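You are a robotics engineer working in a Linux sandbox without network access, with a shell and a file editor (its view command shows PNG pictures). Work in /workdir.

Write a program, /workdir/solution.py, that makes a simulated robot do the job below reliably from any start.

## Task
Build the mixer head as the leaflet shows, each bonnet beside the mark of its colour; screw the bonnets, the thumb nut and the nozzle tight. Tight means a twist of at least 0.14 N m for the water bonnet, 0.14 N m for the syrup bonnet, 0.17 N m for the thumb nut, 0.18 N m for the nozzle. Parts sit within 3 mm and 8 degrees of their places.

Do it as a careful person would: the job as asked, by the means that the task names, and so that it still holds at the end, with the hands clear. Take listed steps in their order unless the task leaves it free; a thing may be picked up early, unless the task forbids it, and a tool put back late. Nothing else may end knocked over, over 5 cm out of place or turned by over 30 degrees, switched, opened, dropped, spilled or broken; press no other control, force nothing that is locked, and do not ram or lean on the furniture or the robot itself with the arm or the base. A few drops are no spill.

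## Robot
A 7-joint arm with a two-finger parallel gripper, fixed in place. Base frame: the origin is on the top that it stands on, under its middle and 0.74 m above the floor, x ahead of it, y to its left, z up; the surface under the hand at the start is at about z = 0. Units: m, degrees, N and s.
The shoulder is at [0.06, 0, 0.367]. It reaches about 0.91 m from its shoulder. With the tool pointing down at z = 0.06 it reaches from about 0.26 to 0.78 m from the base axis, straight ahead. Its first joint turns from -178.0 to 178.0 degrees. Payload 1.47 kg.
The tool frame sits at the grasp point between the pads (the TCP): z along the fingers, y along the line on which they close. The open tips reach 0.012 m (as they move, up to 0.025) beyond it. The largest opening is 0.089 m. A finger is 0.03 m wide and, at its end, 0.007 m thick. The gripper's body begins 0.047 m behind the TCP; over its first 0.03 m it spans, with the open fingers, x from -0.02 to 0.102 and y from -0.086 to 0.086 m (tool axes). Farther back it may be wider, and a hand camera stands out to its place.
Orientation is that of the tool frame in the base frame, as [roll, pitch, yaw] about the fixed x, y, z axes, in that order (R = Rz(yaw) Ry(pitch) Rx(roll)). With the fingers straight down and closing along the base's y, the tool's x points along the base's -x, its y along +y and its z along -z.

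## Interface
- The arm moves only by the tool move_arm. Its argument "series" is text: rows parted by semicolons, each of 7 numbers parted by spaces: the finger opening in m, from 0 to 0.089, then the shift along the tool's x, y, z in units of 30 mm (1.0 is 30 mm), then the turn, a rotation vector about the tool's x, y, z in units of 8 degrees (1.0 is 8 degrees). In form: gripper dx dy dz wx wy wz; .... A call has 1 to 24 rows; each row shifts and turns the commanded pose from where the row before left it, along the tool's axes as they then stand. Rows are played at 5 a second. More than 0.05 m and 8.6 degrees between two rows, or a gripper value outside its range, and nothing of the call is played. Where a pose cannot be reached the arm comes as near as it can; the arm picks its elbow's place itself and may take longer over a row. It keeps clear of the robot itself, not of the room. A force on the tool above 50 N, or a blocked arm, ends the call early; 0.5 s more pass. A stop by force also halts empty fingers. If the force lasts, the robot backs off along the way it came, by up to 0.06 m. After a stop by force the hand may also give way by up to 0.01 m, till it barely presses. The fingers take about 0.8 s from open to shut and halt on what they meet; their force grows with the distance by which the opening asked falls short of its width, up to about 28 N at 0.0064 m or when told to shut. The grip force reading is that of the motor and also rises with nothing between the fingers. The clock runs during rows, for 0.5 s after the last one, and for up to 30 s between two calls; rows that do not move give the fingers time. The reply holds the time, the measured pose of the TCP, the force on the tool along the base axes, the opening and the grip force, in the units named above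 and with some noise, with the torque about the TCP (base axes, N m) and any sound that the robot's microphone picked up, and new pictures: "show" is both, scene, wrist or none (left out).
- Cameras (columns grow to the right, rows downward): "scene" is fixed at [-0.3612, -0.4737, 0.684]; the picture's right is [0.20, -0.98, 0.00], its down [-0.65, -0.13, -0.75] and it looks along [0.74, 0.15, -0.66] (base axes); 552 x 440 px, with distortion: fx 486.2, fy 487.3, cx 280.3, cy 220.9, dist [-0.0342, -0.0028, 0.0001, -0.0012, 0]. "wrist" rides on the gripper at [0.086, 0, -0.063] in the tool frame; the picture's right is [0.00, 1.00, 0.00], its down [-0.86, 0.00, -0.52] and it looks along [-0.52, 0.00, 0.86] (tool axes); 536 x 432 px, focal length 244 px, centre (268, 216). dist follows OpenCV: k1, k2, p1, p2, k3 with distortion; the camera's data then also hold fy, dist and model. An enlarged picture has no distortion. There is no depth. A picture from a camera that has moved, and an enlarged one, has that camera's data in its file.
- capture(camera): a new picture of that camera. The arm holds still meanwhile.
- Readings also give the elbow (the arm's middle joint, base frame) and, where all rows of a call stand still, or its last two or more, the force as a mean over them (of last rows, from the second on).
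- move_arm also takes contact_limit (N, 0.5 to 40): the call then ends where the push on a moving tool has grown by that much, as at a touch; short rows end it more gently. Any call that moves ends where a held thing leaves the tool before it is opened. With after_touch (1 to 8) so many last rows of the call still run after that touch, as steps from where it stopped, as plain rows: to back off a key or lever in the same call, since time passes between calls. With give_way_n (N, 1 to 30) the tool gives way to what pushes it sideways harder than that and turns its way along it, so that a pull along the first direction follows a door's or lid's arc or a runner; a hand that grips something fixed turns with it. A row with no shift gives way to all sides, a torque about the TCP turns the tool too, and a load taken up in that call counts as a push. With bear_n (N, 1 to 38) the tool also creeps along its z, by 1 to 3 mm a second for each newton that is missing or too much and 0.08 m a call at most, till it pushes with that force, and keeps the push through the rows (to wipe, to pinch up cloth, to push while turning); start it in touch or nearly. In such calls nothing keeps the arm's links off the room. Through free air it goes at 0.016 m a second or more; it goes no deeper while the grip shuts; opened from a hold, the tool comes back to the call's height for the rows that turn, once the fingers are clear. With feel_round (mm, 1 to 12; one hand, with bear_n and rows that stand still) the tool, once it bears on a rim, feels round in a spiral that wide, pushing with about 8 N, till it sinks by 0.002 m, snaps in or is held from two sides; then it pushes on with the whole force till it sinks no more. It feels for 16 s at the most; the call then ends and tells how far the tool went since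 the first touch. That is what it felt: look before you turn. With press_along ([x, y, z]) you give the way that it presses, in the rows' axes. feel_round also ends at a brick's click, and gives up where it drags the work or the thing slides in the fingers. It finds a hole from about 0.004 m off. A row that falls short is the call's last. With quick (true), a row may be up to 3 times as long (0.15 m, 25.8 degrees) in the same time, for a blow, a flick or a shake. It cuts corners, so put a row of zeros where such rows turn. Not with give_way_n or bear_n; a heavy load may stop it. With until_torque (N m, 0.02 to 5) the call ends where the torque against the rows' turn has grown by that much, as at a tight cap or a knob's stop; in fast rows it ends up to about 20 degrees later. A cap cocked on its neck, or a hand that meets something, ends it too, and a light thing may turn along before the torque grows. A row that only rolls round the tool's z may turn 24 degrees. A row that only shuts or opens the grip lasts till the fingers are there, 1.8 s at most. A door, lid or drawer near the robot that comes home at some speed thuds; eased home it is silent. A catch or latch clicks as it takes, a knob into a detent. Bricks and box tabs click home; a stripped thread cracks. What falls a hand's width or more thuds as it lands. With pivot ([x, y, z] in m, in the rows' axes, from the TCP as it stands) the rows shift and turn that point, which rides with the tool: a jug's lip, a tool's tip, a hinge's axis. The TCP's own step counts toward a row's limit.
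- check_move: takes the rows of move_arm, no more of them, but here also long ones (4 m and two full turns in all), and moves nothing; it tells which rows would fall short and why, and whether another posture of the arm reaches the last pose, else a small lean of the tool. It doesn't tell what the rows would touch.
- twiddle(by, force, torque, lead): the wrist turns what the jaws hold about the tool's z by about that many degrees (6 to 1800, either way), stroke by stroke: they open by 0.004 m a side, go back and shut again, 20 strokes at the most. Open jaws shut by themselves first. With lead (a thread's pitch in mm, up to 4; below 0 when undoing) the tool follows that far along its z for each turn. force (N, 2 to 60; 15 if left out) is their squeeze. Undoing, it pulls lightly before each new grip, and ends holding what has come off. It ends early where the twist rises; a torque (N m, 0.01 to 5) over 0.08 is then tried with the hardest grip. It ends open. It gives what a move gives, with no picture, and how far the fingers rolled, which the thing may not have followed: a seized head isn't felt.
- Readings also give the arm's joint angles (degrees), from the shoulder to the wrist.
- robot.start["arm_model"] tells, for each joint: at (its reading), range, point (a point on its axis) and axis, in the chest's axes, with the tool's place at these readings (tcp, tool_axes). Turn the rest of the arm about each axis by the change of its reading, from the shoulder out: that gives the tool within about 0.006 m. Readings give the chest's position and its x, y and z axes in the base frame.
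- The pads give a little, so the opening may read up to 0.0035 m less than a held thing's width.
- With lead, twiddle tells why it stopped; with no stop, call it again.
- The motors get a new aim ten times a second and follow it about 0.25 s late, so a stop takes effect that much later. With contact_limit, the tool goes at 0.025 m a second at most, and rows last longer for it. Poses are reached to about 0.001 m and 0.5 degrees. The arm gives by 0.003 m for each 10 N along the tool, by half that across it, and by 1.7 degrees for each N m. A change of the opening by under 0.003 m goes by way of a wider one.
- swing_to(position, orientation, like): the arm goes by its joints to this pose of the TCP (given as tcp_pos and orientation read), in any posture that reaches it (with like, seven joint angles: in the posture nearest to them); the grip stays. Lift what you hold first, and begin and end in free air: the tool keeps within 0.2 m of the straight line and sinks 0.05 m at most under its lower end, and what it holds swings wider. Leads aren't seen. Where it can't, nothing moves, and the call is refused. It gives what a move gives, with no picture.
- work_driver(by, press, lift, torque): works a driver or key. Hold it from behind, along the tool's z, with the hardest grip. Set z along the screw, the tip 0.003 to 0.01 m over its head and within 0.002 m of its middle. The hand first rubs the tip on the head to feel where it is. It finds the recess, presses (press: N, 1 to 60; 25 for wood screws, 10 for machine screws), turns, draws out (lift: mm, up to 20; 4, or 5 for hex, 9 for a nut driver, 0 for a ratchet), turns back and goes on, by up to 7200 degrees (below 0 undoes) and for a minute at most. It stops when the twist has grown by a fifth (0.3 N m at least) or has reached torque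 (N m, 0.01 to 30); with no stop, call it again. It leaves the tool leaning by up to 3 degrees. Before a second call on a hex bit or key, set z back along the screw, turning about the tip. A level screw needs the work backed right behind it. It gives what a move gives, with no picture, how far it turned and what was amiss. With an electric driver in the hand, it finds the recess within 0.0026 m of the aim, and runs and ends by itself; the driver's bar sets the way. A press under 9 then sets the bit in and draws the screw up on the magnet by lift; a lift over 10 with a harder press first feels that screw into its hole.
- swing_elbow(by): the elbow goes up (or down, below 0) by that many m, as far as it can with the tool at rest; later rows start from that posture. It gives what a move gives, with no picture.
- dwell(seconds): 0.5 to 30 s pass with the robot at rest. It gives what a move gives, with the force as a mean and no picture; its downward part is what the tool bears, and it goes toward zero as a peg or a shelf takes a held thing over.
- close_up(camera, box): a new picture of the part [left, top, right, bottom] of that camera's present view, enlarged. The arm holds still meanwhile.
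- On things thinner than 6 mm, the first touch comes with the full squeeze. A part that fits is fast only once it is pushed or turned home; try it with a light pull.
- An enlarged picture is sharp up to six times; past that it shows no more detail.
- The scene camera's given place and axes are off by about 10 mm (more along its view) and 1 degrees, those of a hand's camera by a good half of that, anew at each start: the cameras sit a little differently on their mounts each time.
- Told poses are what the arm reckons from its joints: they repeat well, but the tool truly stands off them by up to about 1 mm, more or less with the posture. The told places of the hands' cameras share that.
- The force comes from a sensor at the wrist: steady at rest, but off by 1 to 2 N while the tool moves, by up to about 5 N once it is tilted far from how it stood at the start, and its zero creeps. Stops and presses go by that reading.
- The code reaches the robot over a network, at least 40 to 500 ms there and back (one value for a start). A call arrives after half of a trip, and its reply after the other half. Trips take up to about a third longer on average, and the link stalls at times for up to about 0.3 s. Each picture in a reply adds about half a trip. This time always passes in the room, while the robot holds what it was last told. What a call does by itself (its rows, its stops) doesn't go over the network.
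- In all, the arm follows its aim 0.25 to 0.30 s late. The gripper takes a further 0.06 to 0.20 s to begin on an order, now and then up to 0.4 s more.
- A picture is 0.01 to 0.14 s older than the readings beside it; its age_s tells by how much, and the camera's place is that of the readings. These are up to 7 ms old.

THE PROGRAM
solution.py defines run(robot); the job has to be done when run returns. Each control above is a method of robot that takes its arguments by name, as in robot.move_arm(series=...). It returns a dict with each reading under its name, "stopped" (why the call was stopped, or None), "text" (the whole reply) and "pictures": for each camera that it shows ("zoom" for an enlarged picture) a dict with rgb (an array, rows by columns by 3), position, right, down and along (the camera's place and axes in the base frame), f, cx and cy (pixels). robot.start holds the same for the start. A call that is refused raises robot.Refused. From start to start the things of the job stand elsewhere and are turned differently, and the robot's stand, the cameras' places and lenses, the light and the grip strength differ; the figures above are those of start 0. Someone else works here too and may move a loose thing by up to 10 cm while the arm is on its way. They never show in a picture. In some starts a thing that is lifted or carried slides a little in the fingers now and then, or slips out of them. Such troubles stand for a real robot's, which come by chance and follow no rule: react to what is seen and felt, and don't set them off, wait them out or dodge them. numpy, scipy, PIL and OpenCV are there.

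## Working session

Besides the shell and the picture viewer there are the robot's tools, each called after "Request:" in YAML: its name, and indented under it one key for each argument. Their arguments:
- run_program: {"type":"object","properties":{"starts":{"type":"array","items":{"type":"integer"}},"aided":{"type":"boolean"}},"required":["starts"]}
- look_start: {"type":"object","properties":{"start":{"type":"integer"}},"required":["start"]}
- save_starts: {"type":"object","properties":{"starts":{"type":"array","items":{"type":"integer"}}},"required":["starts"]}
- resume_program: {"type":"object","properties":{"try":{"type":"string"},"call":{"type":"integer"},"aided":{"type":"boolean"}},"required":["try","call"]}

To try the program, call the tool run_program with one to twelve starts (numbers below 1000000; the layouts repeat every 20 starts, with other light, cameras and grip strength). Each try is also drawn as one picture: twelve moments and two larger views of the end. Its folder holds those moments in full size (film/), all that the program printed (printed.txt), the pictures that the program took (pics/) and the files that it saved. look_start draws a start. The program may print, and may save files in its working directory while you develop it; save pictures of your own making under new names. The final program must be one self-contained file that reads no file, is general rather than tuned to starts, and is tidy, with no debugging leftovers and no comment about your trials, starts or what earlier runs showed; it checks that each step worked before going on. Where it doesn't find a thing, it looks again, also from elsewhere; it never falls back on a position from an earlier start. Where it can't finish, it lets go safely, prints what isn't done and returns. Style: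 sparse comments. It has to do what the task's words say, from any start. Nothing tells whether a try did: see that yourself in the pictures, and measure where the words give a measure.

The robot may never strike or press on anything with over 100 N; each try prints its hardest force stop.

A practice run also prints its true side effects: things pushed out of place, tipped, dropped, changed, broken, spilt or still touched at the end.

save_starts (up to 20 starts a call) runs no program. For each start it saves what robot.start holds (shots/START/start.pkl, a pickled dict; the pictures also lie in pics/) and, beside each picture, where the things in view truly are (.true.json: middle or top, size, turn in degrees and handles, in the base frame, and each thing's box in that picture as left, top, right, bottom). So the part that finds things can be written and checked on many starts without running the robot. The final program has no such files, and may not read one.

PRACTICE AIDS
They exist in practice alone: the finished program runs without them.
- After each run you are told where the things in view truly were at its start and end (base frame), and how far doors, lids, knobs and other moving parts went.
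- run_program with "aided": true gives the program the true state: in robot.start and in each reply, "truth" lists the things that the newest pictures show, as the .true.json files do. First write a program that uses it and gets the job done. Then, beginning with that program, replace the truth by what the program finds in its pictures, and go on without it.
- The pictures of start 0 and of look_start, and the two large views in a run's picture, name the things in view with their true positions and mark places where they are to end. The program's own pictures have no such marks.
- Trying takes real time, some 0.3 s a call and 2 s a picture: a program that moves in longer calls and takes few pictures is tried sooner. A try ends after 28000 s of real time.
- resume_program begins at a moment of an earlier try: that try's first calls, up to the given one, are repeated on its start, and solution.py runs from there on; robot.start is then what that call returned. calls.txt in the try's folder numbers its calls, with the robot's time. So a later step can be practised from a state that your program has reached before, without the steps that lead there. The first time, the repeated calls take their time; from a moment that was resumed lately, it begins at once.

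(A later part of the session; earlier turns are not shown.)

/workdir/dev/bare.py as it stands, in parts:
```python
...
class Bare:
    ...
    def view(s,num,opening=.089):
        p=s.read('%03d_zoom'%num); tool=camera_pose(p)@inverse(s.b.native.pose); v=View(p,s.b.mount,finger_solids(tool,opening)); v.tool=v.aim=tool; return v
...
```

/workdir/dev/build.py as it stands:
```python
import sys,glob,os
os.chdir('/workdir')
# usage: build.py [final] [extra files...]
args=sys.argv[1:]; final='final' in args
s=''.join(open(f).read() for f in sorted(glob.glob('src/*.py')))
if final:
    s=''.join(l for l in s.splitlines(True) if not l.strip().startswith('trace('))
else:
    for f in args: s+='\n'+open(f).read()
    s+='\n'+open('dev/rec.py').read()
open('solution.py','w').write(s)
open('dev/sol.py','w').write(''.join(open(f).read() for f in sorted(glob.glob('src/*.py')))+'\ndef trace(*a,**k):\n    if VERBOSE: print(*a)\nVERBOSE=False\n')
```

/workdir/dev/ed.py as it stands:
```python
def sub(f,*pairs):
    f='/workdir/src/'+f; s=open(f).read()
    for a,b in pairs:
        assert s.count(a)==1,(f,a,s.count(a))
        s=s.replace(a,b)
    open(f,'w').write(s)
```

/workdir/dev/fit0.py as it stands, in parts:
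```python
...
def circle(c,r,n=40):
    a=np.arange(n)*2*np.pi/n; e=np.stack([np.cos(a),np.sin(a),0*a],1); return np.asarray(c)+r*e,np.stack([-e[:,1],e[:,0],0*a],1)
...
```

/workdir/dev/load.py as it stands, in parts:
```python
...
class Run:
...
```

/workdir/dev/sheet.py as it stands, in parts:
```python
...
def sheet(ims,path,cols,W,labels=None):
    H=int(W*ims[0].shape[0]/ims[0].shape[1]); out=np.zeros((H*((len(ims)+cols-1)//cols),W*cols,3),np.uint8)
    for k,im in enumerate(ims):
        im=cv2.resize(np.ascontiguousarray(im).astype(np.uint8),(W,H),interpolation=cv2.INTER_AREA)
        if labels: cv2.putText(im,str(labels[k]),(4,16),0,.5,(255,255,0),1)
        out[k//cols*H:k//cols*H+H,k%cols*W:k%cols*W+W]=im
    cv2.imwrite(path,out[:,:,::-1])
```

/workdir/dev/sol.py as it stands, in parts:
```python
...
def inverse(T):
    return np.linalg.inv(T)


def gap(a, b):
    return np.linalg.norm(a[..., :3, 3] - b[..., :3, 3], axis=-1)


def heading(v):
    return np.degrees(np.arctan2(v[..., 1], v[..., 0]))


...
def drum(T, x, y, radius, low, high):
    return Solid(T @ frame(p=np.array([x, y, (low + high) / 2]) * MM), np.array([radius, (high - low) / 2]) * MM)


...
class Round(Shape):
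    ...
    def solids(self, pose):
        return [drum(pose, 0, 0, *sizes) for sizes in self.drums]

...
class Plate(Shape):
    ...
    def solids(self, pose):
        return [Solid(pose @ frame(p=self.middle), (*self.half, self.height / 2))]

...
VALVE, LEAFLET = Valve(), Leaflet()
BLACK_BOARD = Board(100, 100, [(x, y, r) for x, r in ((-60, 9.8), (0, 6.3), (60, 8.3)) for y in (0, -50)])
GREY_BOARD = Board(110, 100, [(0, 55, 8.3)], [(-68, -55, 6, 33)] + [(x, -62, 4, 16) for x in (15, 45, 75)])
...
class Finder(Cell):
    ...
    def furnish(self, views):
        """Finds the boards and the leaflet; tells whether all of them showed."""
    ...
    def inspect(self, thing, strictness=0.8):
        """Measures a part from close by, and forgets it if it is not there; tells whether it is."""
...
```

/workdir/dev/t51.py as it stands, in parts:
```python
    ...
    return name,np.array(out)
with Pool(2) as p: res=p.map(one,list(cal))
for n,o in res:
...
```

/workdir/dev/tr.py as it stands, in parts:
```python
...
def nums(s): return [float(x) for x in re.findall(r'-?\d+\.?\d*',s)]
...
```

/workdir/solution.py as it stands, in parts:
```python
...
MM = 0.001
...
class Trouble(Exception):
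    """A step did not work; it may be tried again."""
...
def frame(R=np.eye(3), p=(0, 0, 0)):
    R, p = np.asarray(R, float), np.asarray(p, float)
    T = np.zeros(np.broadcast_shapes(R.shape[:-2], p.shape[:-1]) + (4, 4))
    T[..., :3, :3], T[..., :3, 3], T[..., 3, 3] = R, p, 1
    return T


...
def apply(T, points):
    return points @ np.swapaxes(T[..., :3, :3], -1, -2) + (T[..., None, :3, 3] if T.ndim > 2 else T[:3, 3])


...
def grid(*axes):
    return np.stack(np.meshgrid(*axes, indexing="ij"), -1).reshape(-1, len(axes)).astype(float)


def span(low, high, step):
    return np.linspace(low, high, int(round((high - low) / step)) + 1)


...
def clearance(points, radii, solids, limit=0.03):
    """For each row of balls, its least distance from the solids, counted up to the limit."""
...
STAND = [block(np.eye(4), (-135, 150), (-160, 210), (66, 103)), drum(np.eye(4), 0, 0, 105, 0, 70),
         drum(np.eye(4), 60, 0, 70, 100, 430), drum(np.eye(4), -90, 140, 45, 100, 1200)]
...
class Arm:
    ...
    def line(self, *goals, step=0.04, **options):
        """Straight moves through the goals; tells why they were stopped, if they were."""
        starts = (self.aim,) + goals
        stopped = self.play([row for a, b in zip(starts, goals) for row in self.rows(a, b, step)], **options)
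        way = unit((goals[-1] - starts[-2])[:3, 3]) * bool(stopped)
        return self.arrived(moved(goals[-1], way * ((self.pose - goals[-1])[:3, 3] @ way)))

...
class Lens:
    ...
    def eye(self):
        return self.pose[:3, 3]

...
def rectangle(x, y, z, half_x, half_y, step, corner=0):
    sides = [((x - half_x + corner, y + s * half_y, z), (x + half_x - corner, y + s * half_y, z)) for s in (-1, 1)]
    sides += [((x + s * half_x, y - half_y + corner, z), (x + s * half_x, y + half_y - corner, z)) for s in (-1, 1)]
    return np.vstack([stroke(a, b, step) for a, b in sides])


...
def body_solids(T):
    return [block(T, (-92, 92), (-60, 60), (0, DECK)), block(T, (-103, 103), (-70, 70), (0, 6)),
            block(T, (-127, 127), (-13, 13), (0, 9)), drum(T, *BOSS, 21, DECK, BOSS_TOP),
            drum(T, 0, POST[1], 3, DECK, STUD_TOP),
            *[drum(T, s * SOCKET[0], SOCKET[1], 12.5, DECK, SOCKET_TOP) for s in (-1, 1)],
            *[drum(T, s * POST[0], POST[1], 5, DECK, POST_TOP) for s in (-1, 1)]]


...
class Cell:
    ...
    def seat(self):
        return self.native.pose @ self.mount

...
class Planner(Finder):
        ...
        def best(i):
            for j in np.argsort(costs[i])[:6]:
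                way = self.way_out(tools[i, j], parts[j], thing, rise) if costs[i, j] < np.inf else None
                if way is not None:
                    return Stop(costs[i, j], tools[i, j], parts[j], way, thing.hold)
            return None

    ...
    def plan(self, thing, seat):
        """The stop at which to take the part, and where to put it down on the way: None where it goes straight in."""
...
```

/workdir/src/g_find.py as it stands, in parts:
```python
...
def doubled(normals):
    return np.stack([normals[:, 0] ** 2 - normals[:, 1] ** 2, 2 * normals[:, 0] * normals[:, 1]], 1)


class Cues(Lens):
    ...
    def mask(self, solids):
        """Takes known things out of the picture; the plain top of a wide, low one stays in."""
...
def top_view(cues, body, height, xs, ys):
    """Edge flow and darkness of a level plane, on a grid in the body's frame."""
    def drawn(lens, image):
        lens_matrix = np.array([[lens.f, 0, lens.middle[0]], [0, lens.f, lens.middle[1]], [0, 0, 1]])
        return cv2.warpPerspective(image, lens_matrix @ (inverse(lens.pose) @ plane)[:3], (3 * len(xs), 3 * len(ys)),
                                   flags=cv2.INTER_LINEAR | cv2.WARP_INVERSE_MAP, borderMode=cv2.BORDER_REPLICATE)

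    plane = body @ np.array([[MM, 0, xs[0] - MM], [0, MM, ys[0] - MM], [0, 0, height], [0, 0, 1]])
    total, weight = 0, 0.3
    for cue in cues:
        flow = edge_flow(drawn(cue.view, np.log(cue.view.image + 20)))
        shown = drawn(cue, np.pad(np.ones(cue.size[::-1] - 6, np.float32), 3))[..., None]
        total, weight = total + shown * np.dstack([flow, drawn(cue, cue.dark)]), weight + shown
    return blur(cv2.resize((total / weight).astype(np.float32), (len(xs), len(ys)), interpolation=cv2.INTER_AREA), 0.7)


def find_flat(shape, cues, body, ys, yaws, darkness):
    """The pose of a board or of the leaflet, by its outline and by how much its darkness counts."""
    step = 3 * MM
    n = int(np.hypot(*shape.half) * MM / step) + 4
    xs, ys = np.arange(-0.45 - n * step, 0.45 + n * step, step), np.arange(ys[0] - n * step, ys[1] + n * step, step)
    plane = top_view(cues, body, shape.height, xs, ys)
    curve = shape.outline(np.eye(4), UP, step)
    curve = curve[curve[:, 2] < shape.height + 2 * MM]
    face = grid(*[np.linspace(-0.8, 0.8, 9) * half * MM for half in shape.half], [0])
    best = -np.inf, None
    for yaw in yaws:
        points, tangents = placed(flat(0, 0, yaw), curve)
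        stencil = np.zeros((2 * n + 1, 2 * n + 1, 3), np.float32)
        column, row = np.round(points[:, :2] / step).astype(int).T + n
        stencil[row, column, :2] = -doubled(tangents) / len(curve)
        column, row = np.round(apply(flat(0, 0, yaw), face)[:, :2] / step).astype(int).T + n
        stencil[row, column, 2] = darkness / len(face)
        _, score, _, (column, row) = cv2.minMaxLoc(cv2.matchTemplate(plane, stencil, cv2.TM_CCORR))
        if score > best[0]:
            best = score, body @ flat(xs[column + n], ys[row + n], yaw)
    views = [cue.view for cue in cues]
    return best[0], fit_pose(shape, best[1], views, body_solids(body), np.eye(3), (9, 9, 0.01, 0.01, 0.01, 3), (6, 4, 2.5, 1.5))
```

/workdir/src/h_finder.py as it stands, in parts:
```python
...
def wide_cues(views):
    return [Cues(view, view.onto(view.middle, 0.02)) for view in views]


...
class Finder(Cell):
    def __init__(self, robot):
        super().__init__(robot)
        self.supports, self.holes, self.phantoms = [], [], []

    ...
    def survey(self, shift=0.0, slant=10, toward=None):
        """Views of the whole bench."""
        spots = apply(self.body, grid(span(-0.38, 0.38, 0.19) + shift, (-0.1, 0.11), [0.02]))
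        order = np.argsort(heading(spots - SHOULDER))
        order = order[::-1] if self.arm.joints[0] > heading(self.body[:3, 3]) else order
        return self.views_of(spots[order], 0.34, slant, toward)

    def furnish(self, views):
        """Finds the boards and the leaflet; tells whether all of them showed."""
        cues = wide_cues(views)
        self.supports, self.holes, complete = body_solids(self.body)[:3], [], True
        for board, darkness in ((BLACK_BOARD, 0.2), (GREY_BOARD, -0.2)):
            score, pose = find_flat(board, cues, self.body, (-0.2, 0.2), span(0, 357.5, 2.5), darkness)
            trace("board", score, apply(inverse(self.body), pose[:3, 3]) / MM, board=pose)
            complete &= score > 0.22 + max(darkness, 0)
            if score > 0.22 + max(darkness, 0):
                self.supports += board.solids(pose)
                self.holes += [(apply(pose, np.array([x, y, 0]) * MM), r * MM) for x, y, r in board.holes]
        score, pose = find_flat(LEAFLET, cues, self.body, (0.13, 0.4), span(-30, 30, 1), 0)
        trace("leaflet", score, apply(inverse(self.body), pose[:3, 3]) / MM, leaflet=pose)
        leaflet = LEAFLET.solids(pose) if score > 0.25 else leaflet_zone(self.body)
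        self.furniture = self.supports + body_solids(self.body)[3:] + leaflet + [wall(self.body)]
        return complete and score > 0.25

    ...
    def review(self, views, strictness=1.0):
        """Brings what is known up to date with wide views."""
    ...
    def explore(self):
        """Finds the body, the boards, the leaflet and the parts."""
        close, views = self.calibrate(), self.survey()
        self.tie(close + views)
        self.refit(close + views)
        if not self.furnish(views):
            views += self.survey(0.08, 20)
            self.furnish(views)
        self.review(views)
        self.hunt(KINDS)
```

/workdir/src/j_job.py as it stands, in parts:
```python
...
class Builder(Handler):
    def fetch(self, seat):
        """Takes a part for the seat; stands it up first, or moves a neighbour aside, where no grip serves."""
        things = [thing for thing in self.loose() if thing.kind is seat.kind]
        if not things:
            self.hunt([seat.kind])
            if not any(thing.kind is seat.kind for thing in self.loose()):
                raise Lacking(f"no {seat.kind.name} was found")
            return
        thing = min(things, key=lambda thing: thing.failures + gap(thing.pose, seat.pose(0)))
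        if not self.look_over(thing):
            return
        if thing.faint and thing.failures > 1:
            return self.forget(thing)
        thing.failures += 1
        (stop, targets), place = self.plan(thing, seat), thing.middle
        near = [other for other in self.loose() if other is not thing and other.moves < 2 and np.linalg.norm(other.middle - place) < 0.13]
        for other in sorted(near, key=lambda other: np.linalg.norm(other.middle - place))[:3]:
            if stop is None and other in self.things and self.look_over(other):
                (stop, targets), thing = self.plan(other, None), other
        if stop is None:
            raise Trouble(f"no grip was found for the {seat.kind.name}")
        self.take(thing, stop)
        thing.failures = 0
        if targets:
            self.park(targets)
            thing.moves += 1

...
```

```bash
cd /workdir/dev && cp -r ../src ../tmp/src_026 && python3 - <<'EOF'
from ed import sub
import inspect; print(inspect.getsource(sub))
EOF
sed -n 1,83p ../src/d_body.py | grep -n "def body_solids" -A10; grep -n "class Solid" -A45 ../src/a_base.py | head -70
```

```text
def sub(f,*pairs):
    f='/workdir/src/'+f; s=open(f).read()
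    for a,b in pairs:
        assert s.count(a)==1,(f,a,s.count(a))
        s=s.replace(a,b)
    open(f,'w').write(s)

14:def body_solids(T):
15-    return [block(T, (-92, 92), (-60, 60), (0, DECK)), block(T, (-103, 103), (-70, 70), (0, 6)),
16-            block(T, (-127, 127), (-13, 13), (0, 9)), drum(T, *BOSS, 21, DECK, BOSS_TOP),
17-            drum(T, 0, POST[1], 3, DECK, STUD_TOP),
18-            *[drum(T, s * SOCKET[0], SOCKET[1], 12.5, DECK, SOCKET_TOP) for s in (-1, 1)],
19-            *[drum(T, s * POST[0], POST[1], 5, DECK, POST_TOP) for s in (-1, 1)]]
20-
21-
22-def blobs(mask, least):
23-    _, _, stats, middles = cv2.connectedComponentsWithStats(mask.astype(np.uint8))
24-    keep = np.flatnonzero(stats[:, 4] >= least)
188:class Solid:
189-    """A box, or a cylinder along its z when given two half sizes."""
190-
191-    def __init__(self, pose, half):
192-        self.pose, self.half = pose, np.asarray(half, float)
193-        self.top = pose[2, 3] + np.abs(pose[2, :3]) @ self.half[[0, -2, -1]]
194-
195-    def corners(self, margin):
196-        ends = grid((-1, 1), (-1, 1), (-1, 1)) if len(self.half) == 3 else np.vstack([ring(0, 0, z, 1.03, 12)[:, :3] for z in (-1, 1)])
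197-        return apply(self.pose, ends * (self.half[[0, -2, -1]] + margin))
198-
199-    def distance(self, points):
200-        x, y, z = np.abs(self.pose[:3, :3].T @ (points.reshape(-1, 3) - self.pose[:3, 3]).T)
201-        x, y = (np.sqrt(x * x + y * y) - self.half[0], -1.0) if len(self.half) == 2 else (x - self.half[0], y - self.half[1])
202-        z = z - self.half[-1]
203-        outside = np.sqrt(np.maximum(x, 0) ** 2 + np.maximum(y, 0) ** 2 + np.maximum(z, 0) ** 2)
204-        return (outside + np.minimum(np.maximum(np.maximum(x, y), z), 0)).reshape(points.shape[:-1])
205-
206-
207-def block(T, x, y, z):
208-    """A box between limits in mm in the frame T."""
209-    limits = np.array([x, y, z]) * MM
210-    return Solid(T @ frame(p=limits.mean(1)), np.diff(limits)[:, 0] / 2)
211-
212-
213-def drum(T, x, y, radius, low, high):
214-    return Solid(T @ frame(p=np.array([x, y, (low + high) / 2]) * MM), np.array([radius, (high - low) / 2]) * MM)
215-
216-
217-def finger_solids(tool, opening):
218-    half, tip = opening / 2 / MM, tip_depth(opening) / MM
219-    pieces = ((15, 0.5, 7, 40, 0), (9, 6, 14, 46, 7), (15, 1, 45, 75, 36))
220-    return [block(tool, (-x, x), sorted((s * (half + a), s * (half + b))), (tip - c, tip - d))
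221-            for s in (-1, 1) for x, a, b, c, d in pieces]
222-
223-
224-def clearance(points, radii, solids, limit=0.03):
225-    """For each row of balls, its least distance from the solids, counted up to the limit."""
226-    least, radii = np.full(len(points), limit), np.broadcast_to(radii, points.shape[1])
227-    if not len(points):
228-        return least
229-    low, high, balls = points.min(0), points.max(0), np.swapaxes(points, 0, 1)
230-    middles, spread = (low + high) / 2, np.linalg.norm(high - low, axis=1) / 2 + radii
231-    for solid in solids:
232-        near = low[:, 2] - radii < solid.top + limit
233-        if near.any():
```

```bash
cd /workdir/dev && python3 - <<'EOF'
from ed import sub
sub('g_find.py',
("        shown = drawn(cue, np.pad(np.ones(cue.size[::-1] - 6, np.float32), 3))[..., None]\n",
 "        shown = drawn(cue, cue.open.astype(np.float32))[..., None]\n"),
('''def find_flat(shape, cues, body, ys, yaws, darkness):
    """The pose of a board or of the leaflet, by its outline and by how much its darkness counts."""
''','''def find_flat(shape, cues, body, ys, yaws, darkness, solids):
    """The pose of a board or of the leaflet beside the known solids, by its outline and by how much its darkness counts."""
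'''),
("    plane = top_view(cues, body, shape.height, xs, ys)\n",
 "    taken = clearance(apply(body, grid(xs, ys, [3 * MM]))[:, None], 0, solids).reshape(len(xs), -1).T < 0\n"
 "    plane = np.dstack([top_view(cues, body, shape.height, xs, ys), taken.astype(np.float32)])\n"),
("np.zeros((2 * n + 1, 2 * n + 1, 3), np.float32)","np.zeros((2 * n + 1, 2 * n + 1, 4), np.float32)"),
("        stencil[row, column, 2] = darkness / len(face)\n","        stencil[row, column, 2:] = np.array([darkness, -2]) / len(face)\n"),
("views, body_solids(body), np.eye(3), (9, 9,","views, solids, np.eye(3), (9, 9,"))
sub('h_finder.py',
('''        cues = wide_cues(views)
        self.supports, self.holes, complete''','''        cues, known = wide_cues(views), STAND + body_solids(self.body)
        for cue in cues:
            cue.mask(known)
        self.supports, self.holes, complete'''),
("span(0, 357.5, 2.5), darkness)","span(0, 357.5, 2.5), darkness, known + self.supports[3:])"),
("span(-30, 30, 1), 0)","span(-30, 30, 1), 0, known)"))
EOF
cd .. && python3 dev/build.py >/dev/null && cp tmp/final_026.py solution.py && cd dev && sed -i 's/res=p.map(one,list(cal))/res=p.map(one,[n for n in cal if cal[n]][::int(sys.argv[2])]); pickle.dump(res,open("\/workdir\/tmp\/t51.pkl","wb"))/' t51.py && time python3 t51.py 0.35 1
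```

```text
019_start117 [ 0.6   0.74 -0.31  0.21  1.12 -0.03  0.5   2.83 -0.16]
019_start208 [  0.48   0.59  -0.22   0.4    0.44  -0.57   0.5  541.84   8.14]
019_start215 [  0.56   1.04  -0.02   0.23   1.02   0.11   0.56 507.82 -23.68]
020_start1001 [ 0.5   1.33  0.    0.34  0.45 -0.4   0.61  3.71 -0.29]
020_start1004 [ 0.46  1.01 -0.17  0.43  1.05 -0.29  0.47  7.06 -0.62]
020_start1005 [  0.41   1.52  -0.01   0.41   1.78   0.17   0.53 491.81  17.91]
020_start1007 [ 0.56  0.49 -0.07  0.37  0.2   0.42  0.37  8.96 -0.04]
020_start1009 [ 0.5   0.64  0.02  0.34  0.61 -0.44  0.36  3.18 -0.68]
021_start1002 [  0.55   0.54   0.08   0.42   0.19   0.01   0.42 459.41  35.22]
021_start1011 [ 0.54  0.49  0.12  0.16  1.36 -0.1   0.38  6.22 -0.36]
021_start1015 [  0.53   1.34   0.03   0.32   1.04   0.12   0.6  502.3  -24.39]
021_start1016 [ 0.51  1.07 -0.28  0.34  0.62 -0.38  0.58  3.94 -0.5 ]
021_start1018 [ 0.35  0.72 -0.39  0.29  0.95  0.37  0.4   3.77  0.08]
025_start1015 [  0.53   1.24   0.05   0.32   1.     0.12   0.59 503.78 -24.01]
025_start301 [ 0.57  0.23 -0.04  0.3   0.59 -0.45  0.55  4.07 -0.17]
025_start309 [ 0.48  0.52  0.05  0.35  0.75 -0.4   0.4   3.76 -0.45]
025_start316 [ 0.55  0.44 -0.21  0.31  1.11 -0.23  0.59  2.8  -0.47]
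025_start319 [  0.63   0.7    0.     0.29   0.98   0.24   0.47 430.81 -25.95]
026_start2001 [ 0.42  1.17  0.06  0.37  0.41 -0.45  0.45 49.87 -0.47]
026_start2002 [  0.51   0.88  -0.03   0.47   0.38   0.02   0.47 311.37 -14.4 ]
026_start2003 [0.62 0.49 0.39 0.28 0.47 0.28 0.56 2.89 0.36]
026_start2004 [ 0.39  1.3  -0.25  0.4   1.06 -0.29  0.46  7.68 -0.77]
026_start2005 [ 0.45  0.91 -0.04  0.35  1.76  0.19  0.46  1.7  -0.33]
026_start2008 [ 0.47  0.71 -0.18  0.25  0.46 -0.54  0.44  2.32 -0.43]
027_start2011 [ 0.52  1.01  0.11  0.13  0.79  0.09  0.39  2.76 -0.26]
027_start2012 [  0.65   1.38  -0.05   0.44   1.21   0.15   0.55 442.78 -36.95]
027_start2013 [0.67 0.33 0.23 0.3  1.12 0.06 0.52  nan  nan]
027_start2014 [  0.69   0.62  -0.01   0.31   0.57   0.28   0.48 420.69 -25.04]
027_start2015 [  0.54   0.62   0.1    0.3    0.12   0.03   0.62 505.88 -24.01]
027_start2016 [ 0.47  0.5  -0.22  0.3   0.33 -0.38  0.58  3.58 -0.12]
027_start2017 [ 0.62  0.64 -0.03  0.26  0.48  0.2   0.47  2.14  0.16]
027_start2018 [ 0.63  1.85 -0.41  0.46  1.77  0.29  0.42  9.46  0.13]
027_start2019 [  0.61   0.69   0.17   0.32   1.12   0.34   0.43 426.49 -25.91]
018_start101 [ 0.51  0.57  0.01  0.48  0.12 -0.36  0.59  7.01 -0.05]
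018_start106 [ 0.4   1.01  0.1   0.3   0.88 -0.05  0.46  4.36  0.18]
018_start107 [ 0.51  1.91 -0.12  0.26  2.92  0.36  0.53  3.88  0.24]
018_start109 [ 0.49  0.41 -0.07  0.34  1.34 -0.57  0.34  8.49 -0.78]
018_start117 [ 0.44  0.63 -0.38  0.22  0.61  0.13  0.5   8.11 -0.02]
018_start118 [ 0.53  2.66 -0.23  0.35  1.51  0.46  0.5   0.58  0.25]
018_start119 [  0.61   0.42  -0.01   0.29   0.38   0.31   0.42 430.41 -25.73]
min score [0.35 0.13 0.32] median [0.52 0.37 0.48] err median [0.74 0.95 3.59] max [  2.66   2.92 541.84]
real	4m32.571s
user	8m45.797s
sys	0m7.981s
```

```bash
cd /workdir/dev && sed -n 238,241p ../src/a_base.py && cat > t52.py <<'EOF'
from bare import *
cal=pickle.load(open('/workdir/tmp/cal_all.pkl','rb')); truth=pickle.load(open('/workdir/tmp/truth.pkl','rb'))
for n in (2,12,14,15,19): print(n,[(t['centre'],t['yaw']) for t in truth[n] if 'leaf' in t['name']])
ims=[]
for name in ('027_start2011','027_start2019'):
    r=Bare(name); b=r.b; b.mount,b.body,ok=cal[name]; vs=[r.view(n,.089) for n in r.nums[4:][:10]]
    cues=wide_cues(vs)
    for c in cues: c.mask(STAND+body_solids(b.body))
    xs,ys=np.arange(-.6,.6,.003),np.arange(-.3,.5,.003)
    P=top_view(cues,b.body,.012,xs,ys); ims+=[np.dstack([np.clip(np.linalg.norm(P[...,:2],axis=2)*255,0,255)]*3)[::-1],np.dstack([P[...,2]*255]*3)[::-1]]
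    sol.trace=lambda *a,**k: a[0] in('board','leaflet') and print(a[:3],list(k.values())[0][:3,3]); b.furnish(vs)
sheet(ims,'/workdir/tmp/a.png',2,660)
EOF
python3 t52.py
```

```text
STAND = [block(np.eye(4), (-135, 150), (-160, 210), (66, 103)), drum(np.eye(4), 0, 0, 105, 0, 70),
         drum(np.eye(4), 60, 0, 70, 100, 430), drum(np.eye(4), -90, 140, 45, 100, 1200)]
2 [([-0.056, -0.51, 0.133], 75.0)]
12 [([0.242, -0.382, 0.133], 142.0)]
14 [([0.53, -0.246, 0.133], 176.0)]
15 [([0.298, 0.62, 0.133], 42.0)]
19 [([0.527, -0.207, 0.133], 176.0)]
('board', 0.5225948095321655, array([-278.1 ,  -24.37,   -0.  ])) [ 0.63  0.33 -0.  ]
('board', 0.13363854587078094, array([298.5 ,  18.69,  -0.  ])) [ 0.05  0.29 -0.  ]
('leaflet', 0.39005792140960693, array([-29.14, 223.58,   0.  ])) [0.38 0.08 0.  ]
('board', 0.6085895299911499, array([-270.72,  -19.49,   -0.  ])) [ 0.82  0.13 -0.  ]
('board', 0.324798047542572, array([238.18,  28.79,   0.  ])) [0.31 0.08 0.  ]
('leaflet', 0.4334033727645874, array([-447.18,  294.68,   -0.  ])) [ 1.   -0.19 -0.  ]
```

View /workdir/tmp/a.png

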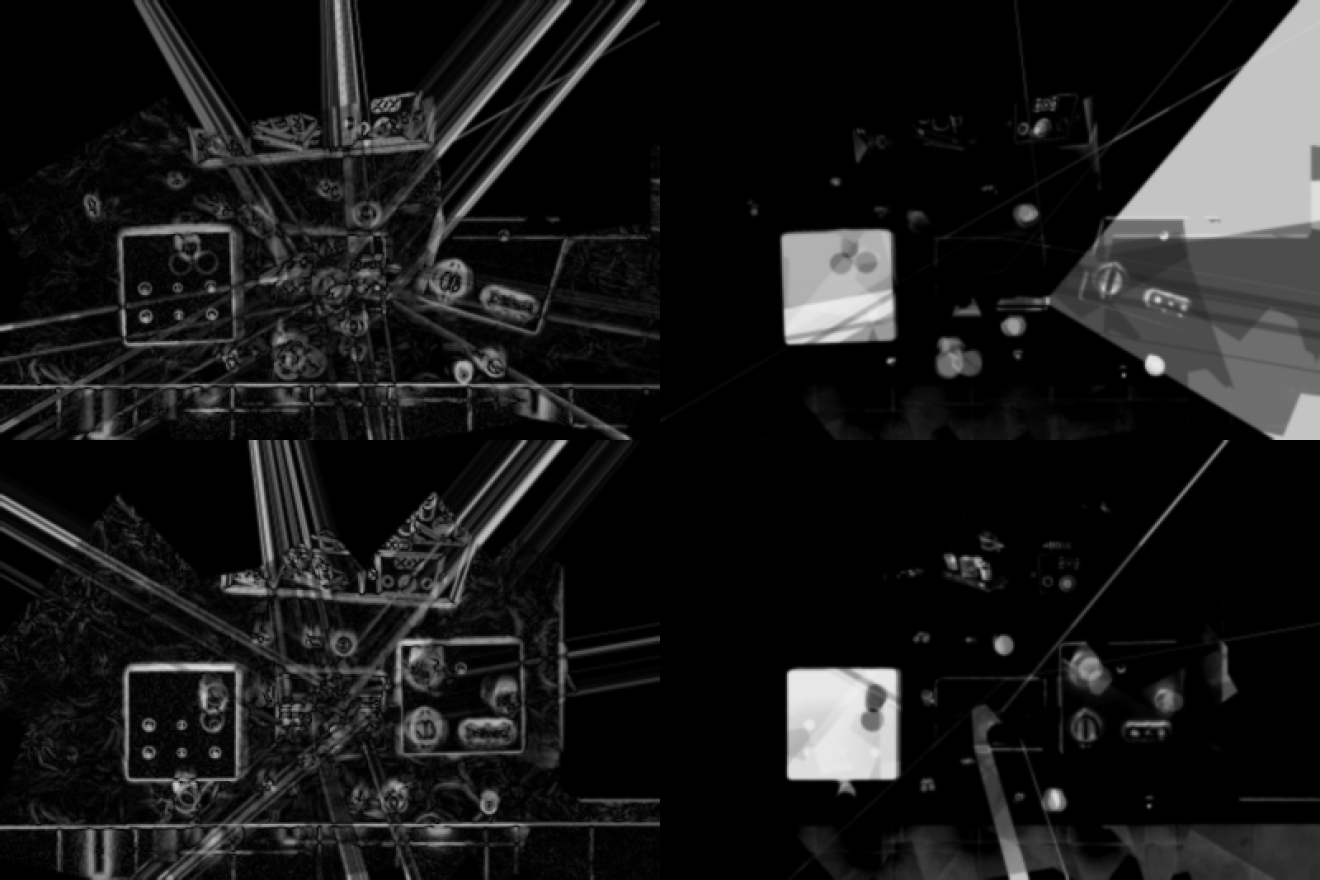

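```bash
cd /workdir/dev && python3 - <<'EOF'
from ed import sub
sub('g_find.py',("cue.open.astype(np.float32))[..., None]","np.pad(cue.open[3:-3, 3:-3], 3).astype(np.float32))[..., None]"))
EOF
cd .. && python3 dev/build.py >/dev/null && cp tmp/final_026.py solution.py && cd dev && python3 t52.py | tail -6 && time python3 t51.py 0.36 1
```

```text
('board', 0.6508983373641968, array([-278.1 ,  -24.37,   -0.  ])) [ 0.63  0.33 -0.  ]
('board', 0.2850181758403778, array([298.5 ,  18.69,  -0.  ])) [ 0.05  0.29 -0.  ]
('leaflet', 0.6232886910438538, array([-29.14, 223.58,   0.  ])) [0.38 0.08 0.  ]
('board', 0.6135655641555786, array([-270.72,  -19.49,   -0.  ])) [ 0.82  0.13 -0.  ]
('board', 0.43854692578315735, array([238.18,  28.79,   0.  ])) [0.31 0.08 0.  ]
('leaflet', 0.6076127290725708, array([ 16.45, 218.09,   0.  ])) [ 0.53 -0.11  0.  ]
020_start1004 [ 0.55  1.01 -0.17  0.5   1.05 -0.29  0.55  7.06 -0.62]
020_start1007 [ 0.62  0.49 -0.07  0.51  0.2   0.42  0.59  8.96 -0.04]
021_start1011 [ 0.67  0.49  0.12  0.31  1.36 -0.1   0.62  6.22 -0.36]
025_start316 [ 0.65  0.44 -0.21  0.35  1.11 -0.23  0.59  2.8  -0.47]
026_start2001 [ 0.51  1.19  0.05  0.48  0.41 -0.45  0.47 46.88 -0.48]
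026_start2004 [ 0.53  1.3  -0.24  0.47  1.06 -0.29  0.53  7.68 -0.77]
027_start2011 [ 0.65  1.01  0.11  0.29  0.79  0.09  0.62  2.76 -0.26]
027_start2012 [ 0.68  1.38 -0.05  0.48  1.21  0.15  0.6   6.87  0.18]
027_start2014 [ 0.7   0.62 -0.01  0.47  0.57  0.28  0.56 22.48  0.46]
027_start2016 [ 0.62  0.5  -0.22  0.34  0.33 -0.38  0.59  3.58 -0.12]
027_start2018 [ 0.65  1.85 -0.41  0.48  1.77  0.29  0.6   9.46  0.13]
018_start101 [ 0.58  0.57  0.01  0.49  0.12 -0.36  0.59  7.01 -0.05]
018_start109 [ 0.61  0.41 -0.07  0.48  1.34 -0.57  0.58  8.49 -0.78]
min score [0.51 0.29 0.42] median [0.62 0.47 0.59] err median [0.74 0.95 2.88] max [ 2.66  2.92 46.88]
real	3m58.152s
user	7m40.840s
sys	0m6.455s
```

View /workdir/tmp/a.png

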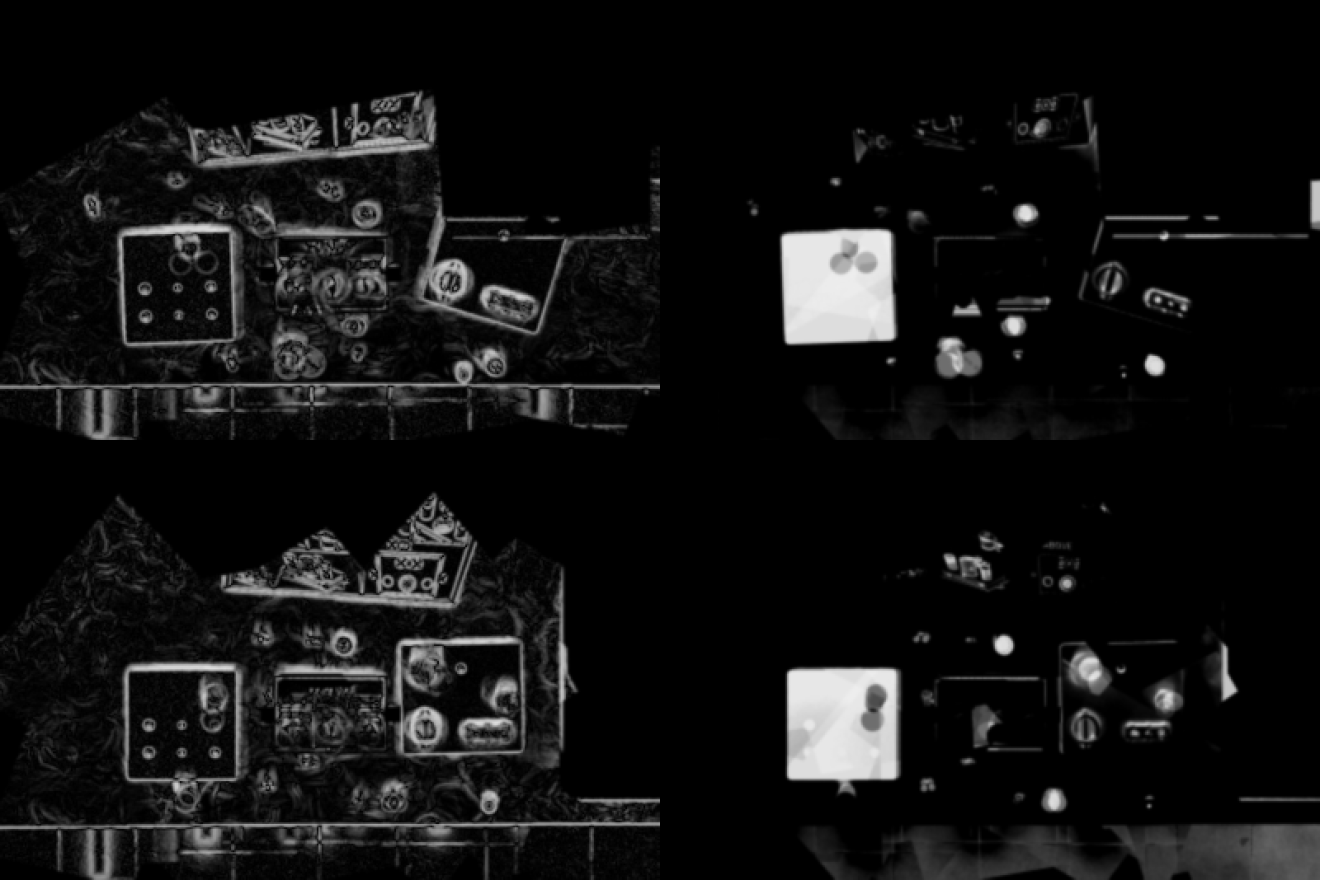

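```bash
cd /workdir/dev && cat > t53.py <<'EOF'
from bare import *
from multiprocessing import Pool
cal=pickle.load(open('/workdir/tmp/cal_all.pkl','rb'))
def one(name):
    r=Bare(name); b=r.b; b.mount,b.body,ok=cal[name]; vs=[r.view(n,.089) for n in r.nums[4:][:10]]
    cues=wide_cues(vs); known=STAND+body_solids(b.body)
    for c in cues: c.mask(known)
    known=known+BLACK_BOARD.solids(find_flat(BLACK_BOARD,cues,b.body,(-.2,.2),span(0,357.5,2.5),.2,known)[1])
    s,p=find_flat(GREY_BOARD,cues,b.body,(-.2,.2),span(0,357.5,2.5),-.2,known)
    yaw=heading((inverse(b.body)@p)[:3,0])
    s2,p2=find_flat(GREY_BOARD,cues,b.body,(-.2,.2),[y for y in span(0,357.5,2.5) if abs((y-yaw+180)%360-180)>30],-.2,known)
    s3,p3=find_flat(GREY_BOARD,cues,b.body,(-.2,.2),span(0,357.5,2.5),-.2,known+[drum(p,0,0,75,0,12)])
    xs,ys=np.arange(-.6,.6,.003),np.arange(-.3,.5,.003)
    P=top_view(cues,b.body,0,xs,ys); im=np.dstack([np.clip(np.linalg.norm(P[...,:2],axis=2)*255,0,255)]*3).astype(np.uint8).copy()
    L=find_flat(LEAFLET,cues,b.body,(.13,.4),span(-30,30,1),0,known)[1]
    for q in apply(inverse(b.body)@L,np.array([[-.21,0,0],[.21,0,0]])): cv2.circle(im,(int((q[0]+.6)/.003),int((q[1]+.3)/.003)),3,(255,0,0),-1)
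    print(name,'true %.2f turned %.2f (%.0f deg, %.0f mm) elsewhere %.2f'%(s,s2,(heading(p2[:3,0])-heading(p[:3,0]))%360,gap(p,p2)/MM,s3),flush=True); return im[::-1]
with Pool(2) as p: ims=p.map(one,['026_start2001','027_start2014','027_start2011','021_start1011','027_start2016','025_start316','026_start2003','019_start117'])
sheet(ims[:2],'/workdir/tmp/a.png',2,660)
EOF
python3 t53.py
```

```text
027_start2014 true 0.47 turned 0.46 (180 deg, 0 mm) elsewhere 0.19
026_start2001 true 0.48 turned 0.45 (180 deg, 0 mm) elsewhere 0.19
021_start1011 true 0.31 turned 0.29 (180 deg, 0 mm) elsewhere 0.17
027_start2011 true 0.29 turned 0.26 (180 deg, 0 mm) elsewhere 0.17
025_start316 true 0.35 turned 0.32 (180 deg, 0 mm) elsewhere 0.20
027_start2016 true 0.34 turned 0.32 (180 deg, 0 mm) elsewhere 0.18
019_start117 true 0.38 turned 0.35 (180 deg, 0 mm) elsewhere 0.16
026_start2003 true 0.45 turned 0.44 (180 deg, 0 mm) elsewhere 0.16
```

View /workdir/tmp/a.png

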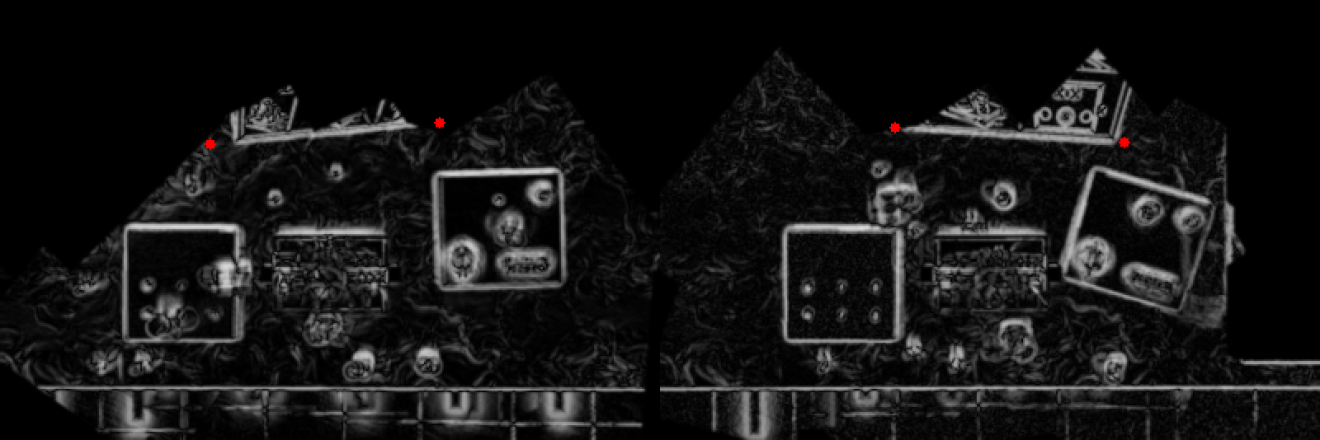

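```bash
cd /workdir/dev && python3 - <<'EOF'
from ed import sub
sub('g_find.py',
('''    """Edge flow and darkness of a level plane, on a grid in the body's frame."""''','''    """Edge flow and darkness of a level plane, and how well it shows, on a grid in the body's frame."""'''),
("np.dstack([flow, drawn(cue, cue.dark)])","np.dstack([flow, drawn(cue, cue.dark), shown])"),
('''    taken = clearance(apply(body, grid(xs, ys, [3 * MM]))[:, None], 0, solids).reshape(len(xs), -1).T < 0
    plane = np.dstack([top_view(cues, body, shape.height, xs, ys), taken.astype(np.float32)])
''','''    taken = clearance(apply(body, grid(xs, ys, [3 * MM]))[:, None], 0, solids).reshape(len(xs), -1).T < 0
    plane = top_view(cues, body, shape.height, xs, ys)
    plane[..., 2] = darkness * plane[..., 2] - 2 * taken
'''),
("        stencil[row, column, :2] = -doubled(tangents) / len(curve)\n","        stencil[row, column] = np.c_[-doubled(tangents), [[0, -0.2]] * len(curve)] / len(curve)\n"),
("        stencil[row, column, 2:] = np.array([darkness, -2]) / len(face)\n","        stencil[row, column, 2] = 1 / len(face)\n"),
("        if score > best[0]:\n            best = score, body @ flat","        score += 0.015 * np.cos(np.radians(yaw))\n        if score > best[0]:\n            best = score, body @ flat"))
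EOF
cd .. && python3 dev/build.py >/dev/null && cp tmp/final_026.py solution.py && cd dev && sed -i "s/    known=known+BLACK_BOARD.solids(find_flat(BLACK_BOARD,cues,b.body,(-.2,.2),span(0,357.5,2.5),.2,known)\[1\])/    sb,pb=find_flat(BLACK_BOARD,cues,b.body,(-.2,.2),span(0,357.5,2.5),.2,known); known=known+BLACK_BOARD.solids(pb); sb2=find_flat(BLACK_BOARD,cues,b.body,(-.2,.2),span(0,87.5,2.5),.2,known)[0]/; s/    L=find_flat(LEAFLET,cues,b.body,(.13,.4),span(-30,30,1),0,known)\[1\]/    sl,L=find_flat(LEAFLET,cues,b.body,(.13,.4),span(-30,30,1),0,known); sl2=find_flat(LEAFLET,cues,b.body,(.13,.4),span(-30,30,1),0,known+[block(L,(-300,300),(-20,100),(0,20))])[0]; print('black %.2f %.2f leaflet %.2f %.2f'%(sb,sb2,sl,sl2),end=' ')/" t53.py && python3 t53.py && time python3 t51.py 0.22 1
```

```text
black 0.36 0.16 leaflet 0.35 0.29 026_start2001 true 0.32 turned 0.26 (180 deg, 0 mm) elsewhere 0.11
black 0.54 0.16 leaflet 0.42 0.20 027_start2014 true 0.31 turned 0.27 (180 deg, 0 mm) elsewhere 0.06
black 0.50 0.07 leaflet 0.47 0.24 027_start2011 true 0.18 turned 0.13 (180 deg, 0 mm) elsewhere 0.04
black 0.52 0.07 leaflet 0.46 0.24 021_start1011 true 0.20 turned 0.15 (180 deg, 0 mm) elsewhere 0.03
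black 0.49 0.07 leaflet 0.44 0.22 025_start316 true 0.23 turned 0.17 (180 deg, 0 mm) elsewhere 0.05
black 0.47 0.08 leaflet 0.45 0.22 027_start2016 true 0.22 turned 0.17 (180 deg, 0 mm) elsewhere 0.04
black 0.48 0.13 leaflet 0.46 0.24 026_start2003 true 0.29 turned 0.25 (180 deg, 0 mm) elsewhere 0.02
black 0.49 0.10 leaflet 0.48 0.26 019_start117 true 0.24 turned 0.19 (180 deg, 0 mm) elsewhere 0.01
020_start1004 [ 0.41  1.01 -0.17  0.35  1.05 -0.29  0.4   7.06 -0.62]
020_start1007 [ 0.46  0.49 -0.07  0.36  0.2   0.42  0.44  8.96 -0.04]
021_start1011 [ 0.52  0.49  0.12  0.2   1.36 -0.1   0.46  6.22 -0.36]
026_start2001 [ 0.36  1.19  0.05  0.32  0.41 -0.45  0.35 19.81 -0.48]
026_start2004 [ 0.39  1.3  -0.24  0.31  1.06 -0.29  0.38  7.68 -0.77]
027_start2011 [ 0.5   1.01  0.11  0.18  0.79  0.09  0.47  2.76 -0.26]
027_start2012 [ 0.52  1.38 -0.05  0.32  1.21  0.15  0.44  6.87  0.18]
027_start2018 [ 0.5   1.85 -0.41  0.33  1.77  0.29  0.45  9.46  0.13]
018_start101 [ 0.43  0.57  0.01  0.33  0.12 -0.36  0.45  7.01 -0.05]
018_start109 [ 0.47  0.41 -0.07  0.33  1.34 -0.57  0.43  8.49 -0.78]
min score [0.36 0.18 0.32] median [0.47 0.31 0.44] err median [0.74 0.95 2.85] max [ 2.66  2.92 19.81]
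real	4m6.945s
user	7m58.572s
sys	0m5.878s
```

```bash
cd /workdir/dev && python3 - <<'EOF'
from ed import sub
sub('h_finder.py',
("for board, darkness in ((BLACK_BOARD, 0.2), (GREY_BOARD, -0.2)):","for board, darkness, least in ((BLACK_BOARD, 0.2, 0.25), (GREY_BOARD, -0.2, 0.13)):"),
("            complete &= score > 0.22 + max(darkness, 0)\n            if score > 0.22 + max(darkness, 0):\n","            complete &= score > least\n            if score > least:\n"),
("if score > 0.25 else leaflet_zone","if score > 0.27 else leaflet_zone"),
("return complete and score > 0.25","return complete and score > 0.27"),
("self.supports, self.holes, self.phantoms = [], [], []","self.supports, self.holes, self.phantoms, self.overview = [], [], [], []"),
('''        """Finds the boards and the leaflet; tells whether all of them showed."""
        cues, known = wide_cues(views), STAND''','''        """Finds the boards and the leaflet in these and the earlier views; tells whether all of them showed."""
        self.overview += views
        cues, known = wide_cues(self.overview), STAND'''),
('''            views += self.survey(0.08, 20)
            self.furnish(views)
        self.review(views)
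''','''            self.furnish(self.survey(0.08, 20))
        self.review(self.overview)
'''))
sub('j_job.py',
("        (stop, targets), place = self.plan(thing, seat), thing.middle\n","        (stop, targets), place, failures = self.plan(thing, seat), thing.middle, thing.failures\n"),
('''        if stop is None:
            raise Trouble(f"no grip was found for the {seat.kind.name}")
''','''        if stop is None:
            if failures == 3:
                self.furnish(self.survey(0.08, 20))
            raise (Trouble if failures < 8 else Lacking)(f"no grip was found for the {seat.kind.name}")
'''))
EOF
cd .. && python3 dev/build.py >/dev/null && cp tmp/final_026.py solution.py && cd dev && cat > t54.py <<'EOF'
"""where held parts are carried (body frame)"""
from load import *
import os
P=[];K=[];carries=[]
for d in sorted(glob.glob('/workdir/runs/02[15]_start*')):
    r=Run(d.split('/')[-1]); held=None; last=None
    for l in r.log:
        if l[0]=='data' and l[1]=='hold' and held is None: held=l[2]['kind']; path=[last]; 
        if l[0]=='call' and 'tcp_pos' in l[3]:
            last=apply(inverse(r.body),np.array(l[3]['tcp_pos']))
            if held:
                path.append(last)
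                g=l[2].get('series','').split(' ')[0]
                if l[1]=='move_arm' and float(g)>0.001 or 'left the tool' in (l[3].get('stopped') or ''):
                    carries.append((d[-9:],held,np.array(path),apply(inverse(r.body),np.zeros(3)))); held=None
L=lambda p,m: (np.linalg.norm(np.diff(p,axis=0),axis=1)*m[1:]).sum()
tot=sum(L(p,p[:,0]<9) for _,_,p,_ in carries); print(len(carries),'carries, mean length',tot/len(carries))
for y in (-.21,-.18,-.15,-.12,-.09): print(y,'share %.3f'%(sum(L(p,p[:,1]<y) for _,_,p,_ in carries)/tot),'starts %.2f'%np.mean([p[0,1]<y for _,_,p,_ in carries]))
for z in (.15,.17,.2,.25,.3): print('z>',z,'share %.3f'%(sum(L(p,p[:,2]>z) for _,_,p,_ in carries)/tot))
im=np.full((700,1200,3),255,np.uint8); px=lambda p:(int(600+p[0]*1000),int(420-p[1]*1000))
cv2.line(im,px((-.6,-.208)),px((.6,-.208)),(0,0,0),2); cv2.rectangle(im,px((-.092,-.06)),px((.092,.06)),(0,0,0),2)
for n,k,p,b in carries:
    for a,c in zip(p,p[1:]): cv2.line(im,px(a),px(c),(255,0,0) if max(a[2],c[2])>.2 else (0,150,0) if max(a[2],c[2])>.15 else (90,90,255),1)
    cv2.circle(im,px(p[0]),3,(0,0,0),-1)
    if p[:,2].max()>.22 or p[:,1].min()<p[0,1]-.03 and p[:,1].min()<-.1: print(n,k,'start',(p[0]/MM).round(),'ymin %.0f zmax %.0f'%(p[:,1].min()/MM,p[:,2].max()/MM),'base',(b/MM).round())
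cv2.imwrite('/workdir/tmp/a.png',im[:,:,::-1])
EOF
python3 t54.py
```

```text
312 carries, mean length 0.38466454601992733
-0.21 share 0.002 starts 0.00
-0.18 share 0.011 starts 0.00
-0.15 share 0.058 starts 0.20
-0.12 share 0.106 starts 0.25
-0.09 share 0.165 starts 0.36
z> 0.15 share 0.399
z> 0.17 share 0.211
z> 0.2 share 0.052
z> 0.25 share 0.035
z> 0.3 share 0.020
start1002 syrup bonnet start [-149.   92.   94.] ymin -34 zmax 343 base [400. 255.   0.]
start1002 thumb nut start [449.  21.  87.] ymin -175 zmax 180 base [400. 255.   0.]
start1011 diffuser start [ 296. -164.  107.] ymin -204 zmax 141 base [347. 308.   0.]
start1012 syrup bonnet start [-214.  112.   92.] ymin -33 zmax 342 base [450. 206.   0.]
start1012 nozzle start [ 15. 106. 103.] ymin -24 zmax 343 base [450. 206.   0.]
start1014 water bonnet start [-188.  119.   91.] ymin -156 zmax 148 base [550. 107.   0.]
start1014 water bonnet start [ 137. -129.   87.] ymin -130 zmax 343 base [550. 107.   0.]
start1015 sleeve start [-141.  122.   90.] ymin -202 zmax 341 base [-550.  104.    0.]
start1015 spring start [-386. -103.   89.] ymin -161 zmax 169 base [-550.  104.    0.]
start1016 yoke start [377. -29. 106.] ymin -101 zmax 180 base [300. 255.   0.]
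start1017 piston start [-142.   27.   90.] ymin -185 zmax 180 base [449. 305.   0.]
start1017 syrup bonnet start [-139.   73.   88.] ymin -69 zmax 343 base [449. 305.   0.]
start1018 nozzle start [-133.   45.  103.] ymin -24 zmax 343 base [500. 256.   0.]
start1002 syrup bonnet start [-148.   93.   94.] ymin -34 zmax 342 base [400. 255.   0.]
start1002 thumb nut start [450.  22.  87.] ymin -101 zmax 180 base [400. 255.   0.]
start1015 spring start [-386. -104.   90.] ymin -160 zmax 169 base [-550.  105.    0.]
_start301 sleeve start [-415. -167.  103.] ymin -200 zmax 146 base [-450.  205.    0.]
_start301 piston start [-438.  -38.  111.] ymin -154 zmax 164 base [-450.  205.    0.]
_start305 sleeve start [-84. 111.  89.] ymin -39 zmax 342 base [400. 304.   0.]
_start305 piston start [-160.   14.   88.] ymin -179 zmax 180 base [400. 304.   0.]
_start305 syrup bonnet start [-193.   50.  124.] ymin -21 zmax 343 base [400. 304.   0.]
_start306 piston start [-293. -166.  112.] ymin -197 zmax 159 base [-500.  -45.    0.]
_start306 syrup bonnet start [-164.   51.   92.] ymin -23 zmax 342 base [-500.  -45.    0.]
_start308 syrup bonnet start [-294.  131.   93.] ymin -171 zmax 141 base [398. 257.   0.]
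_start308 syrup bonnet start [  72. -171.   87.] ymin -318 zmax 342 base [398. 257.   0.]
_start309 sleeve start [-413. -111.  105.] ymin -162 zmax 148 base [-450.  206.    0.]
_start319 water bonnet start [-256. -144.  113.] ymin -145 zmax 342 base [550. 105.   0.]
```

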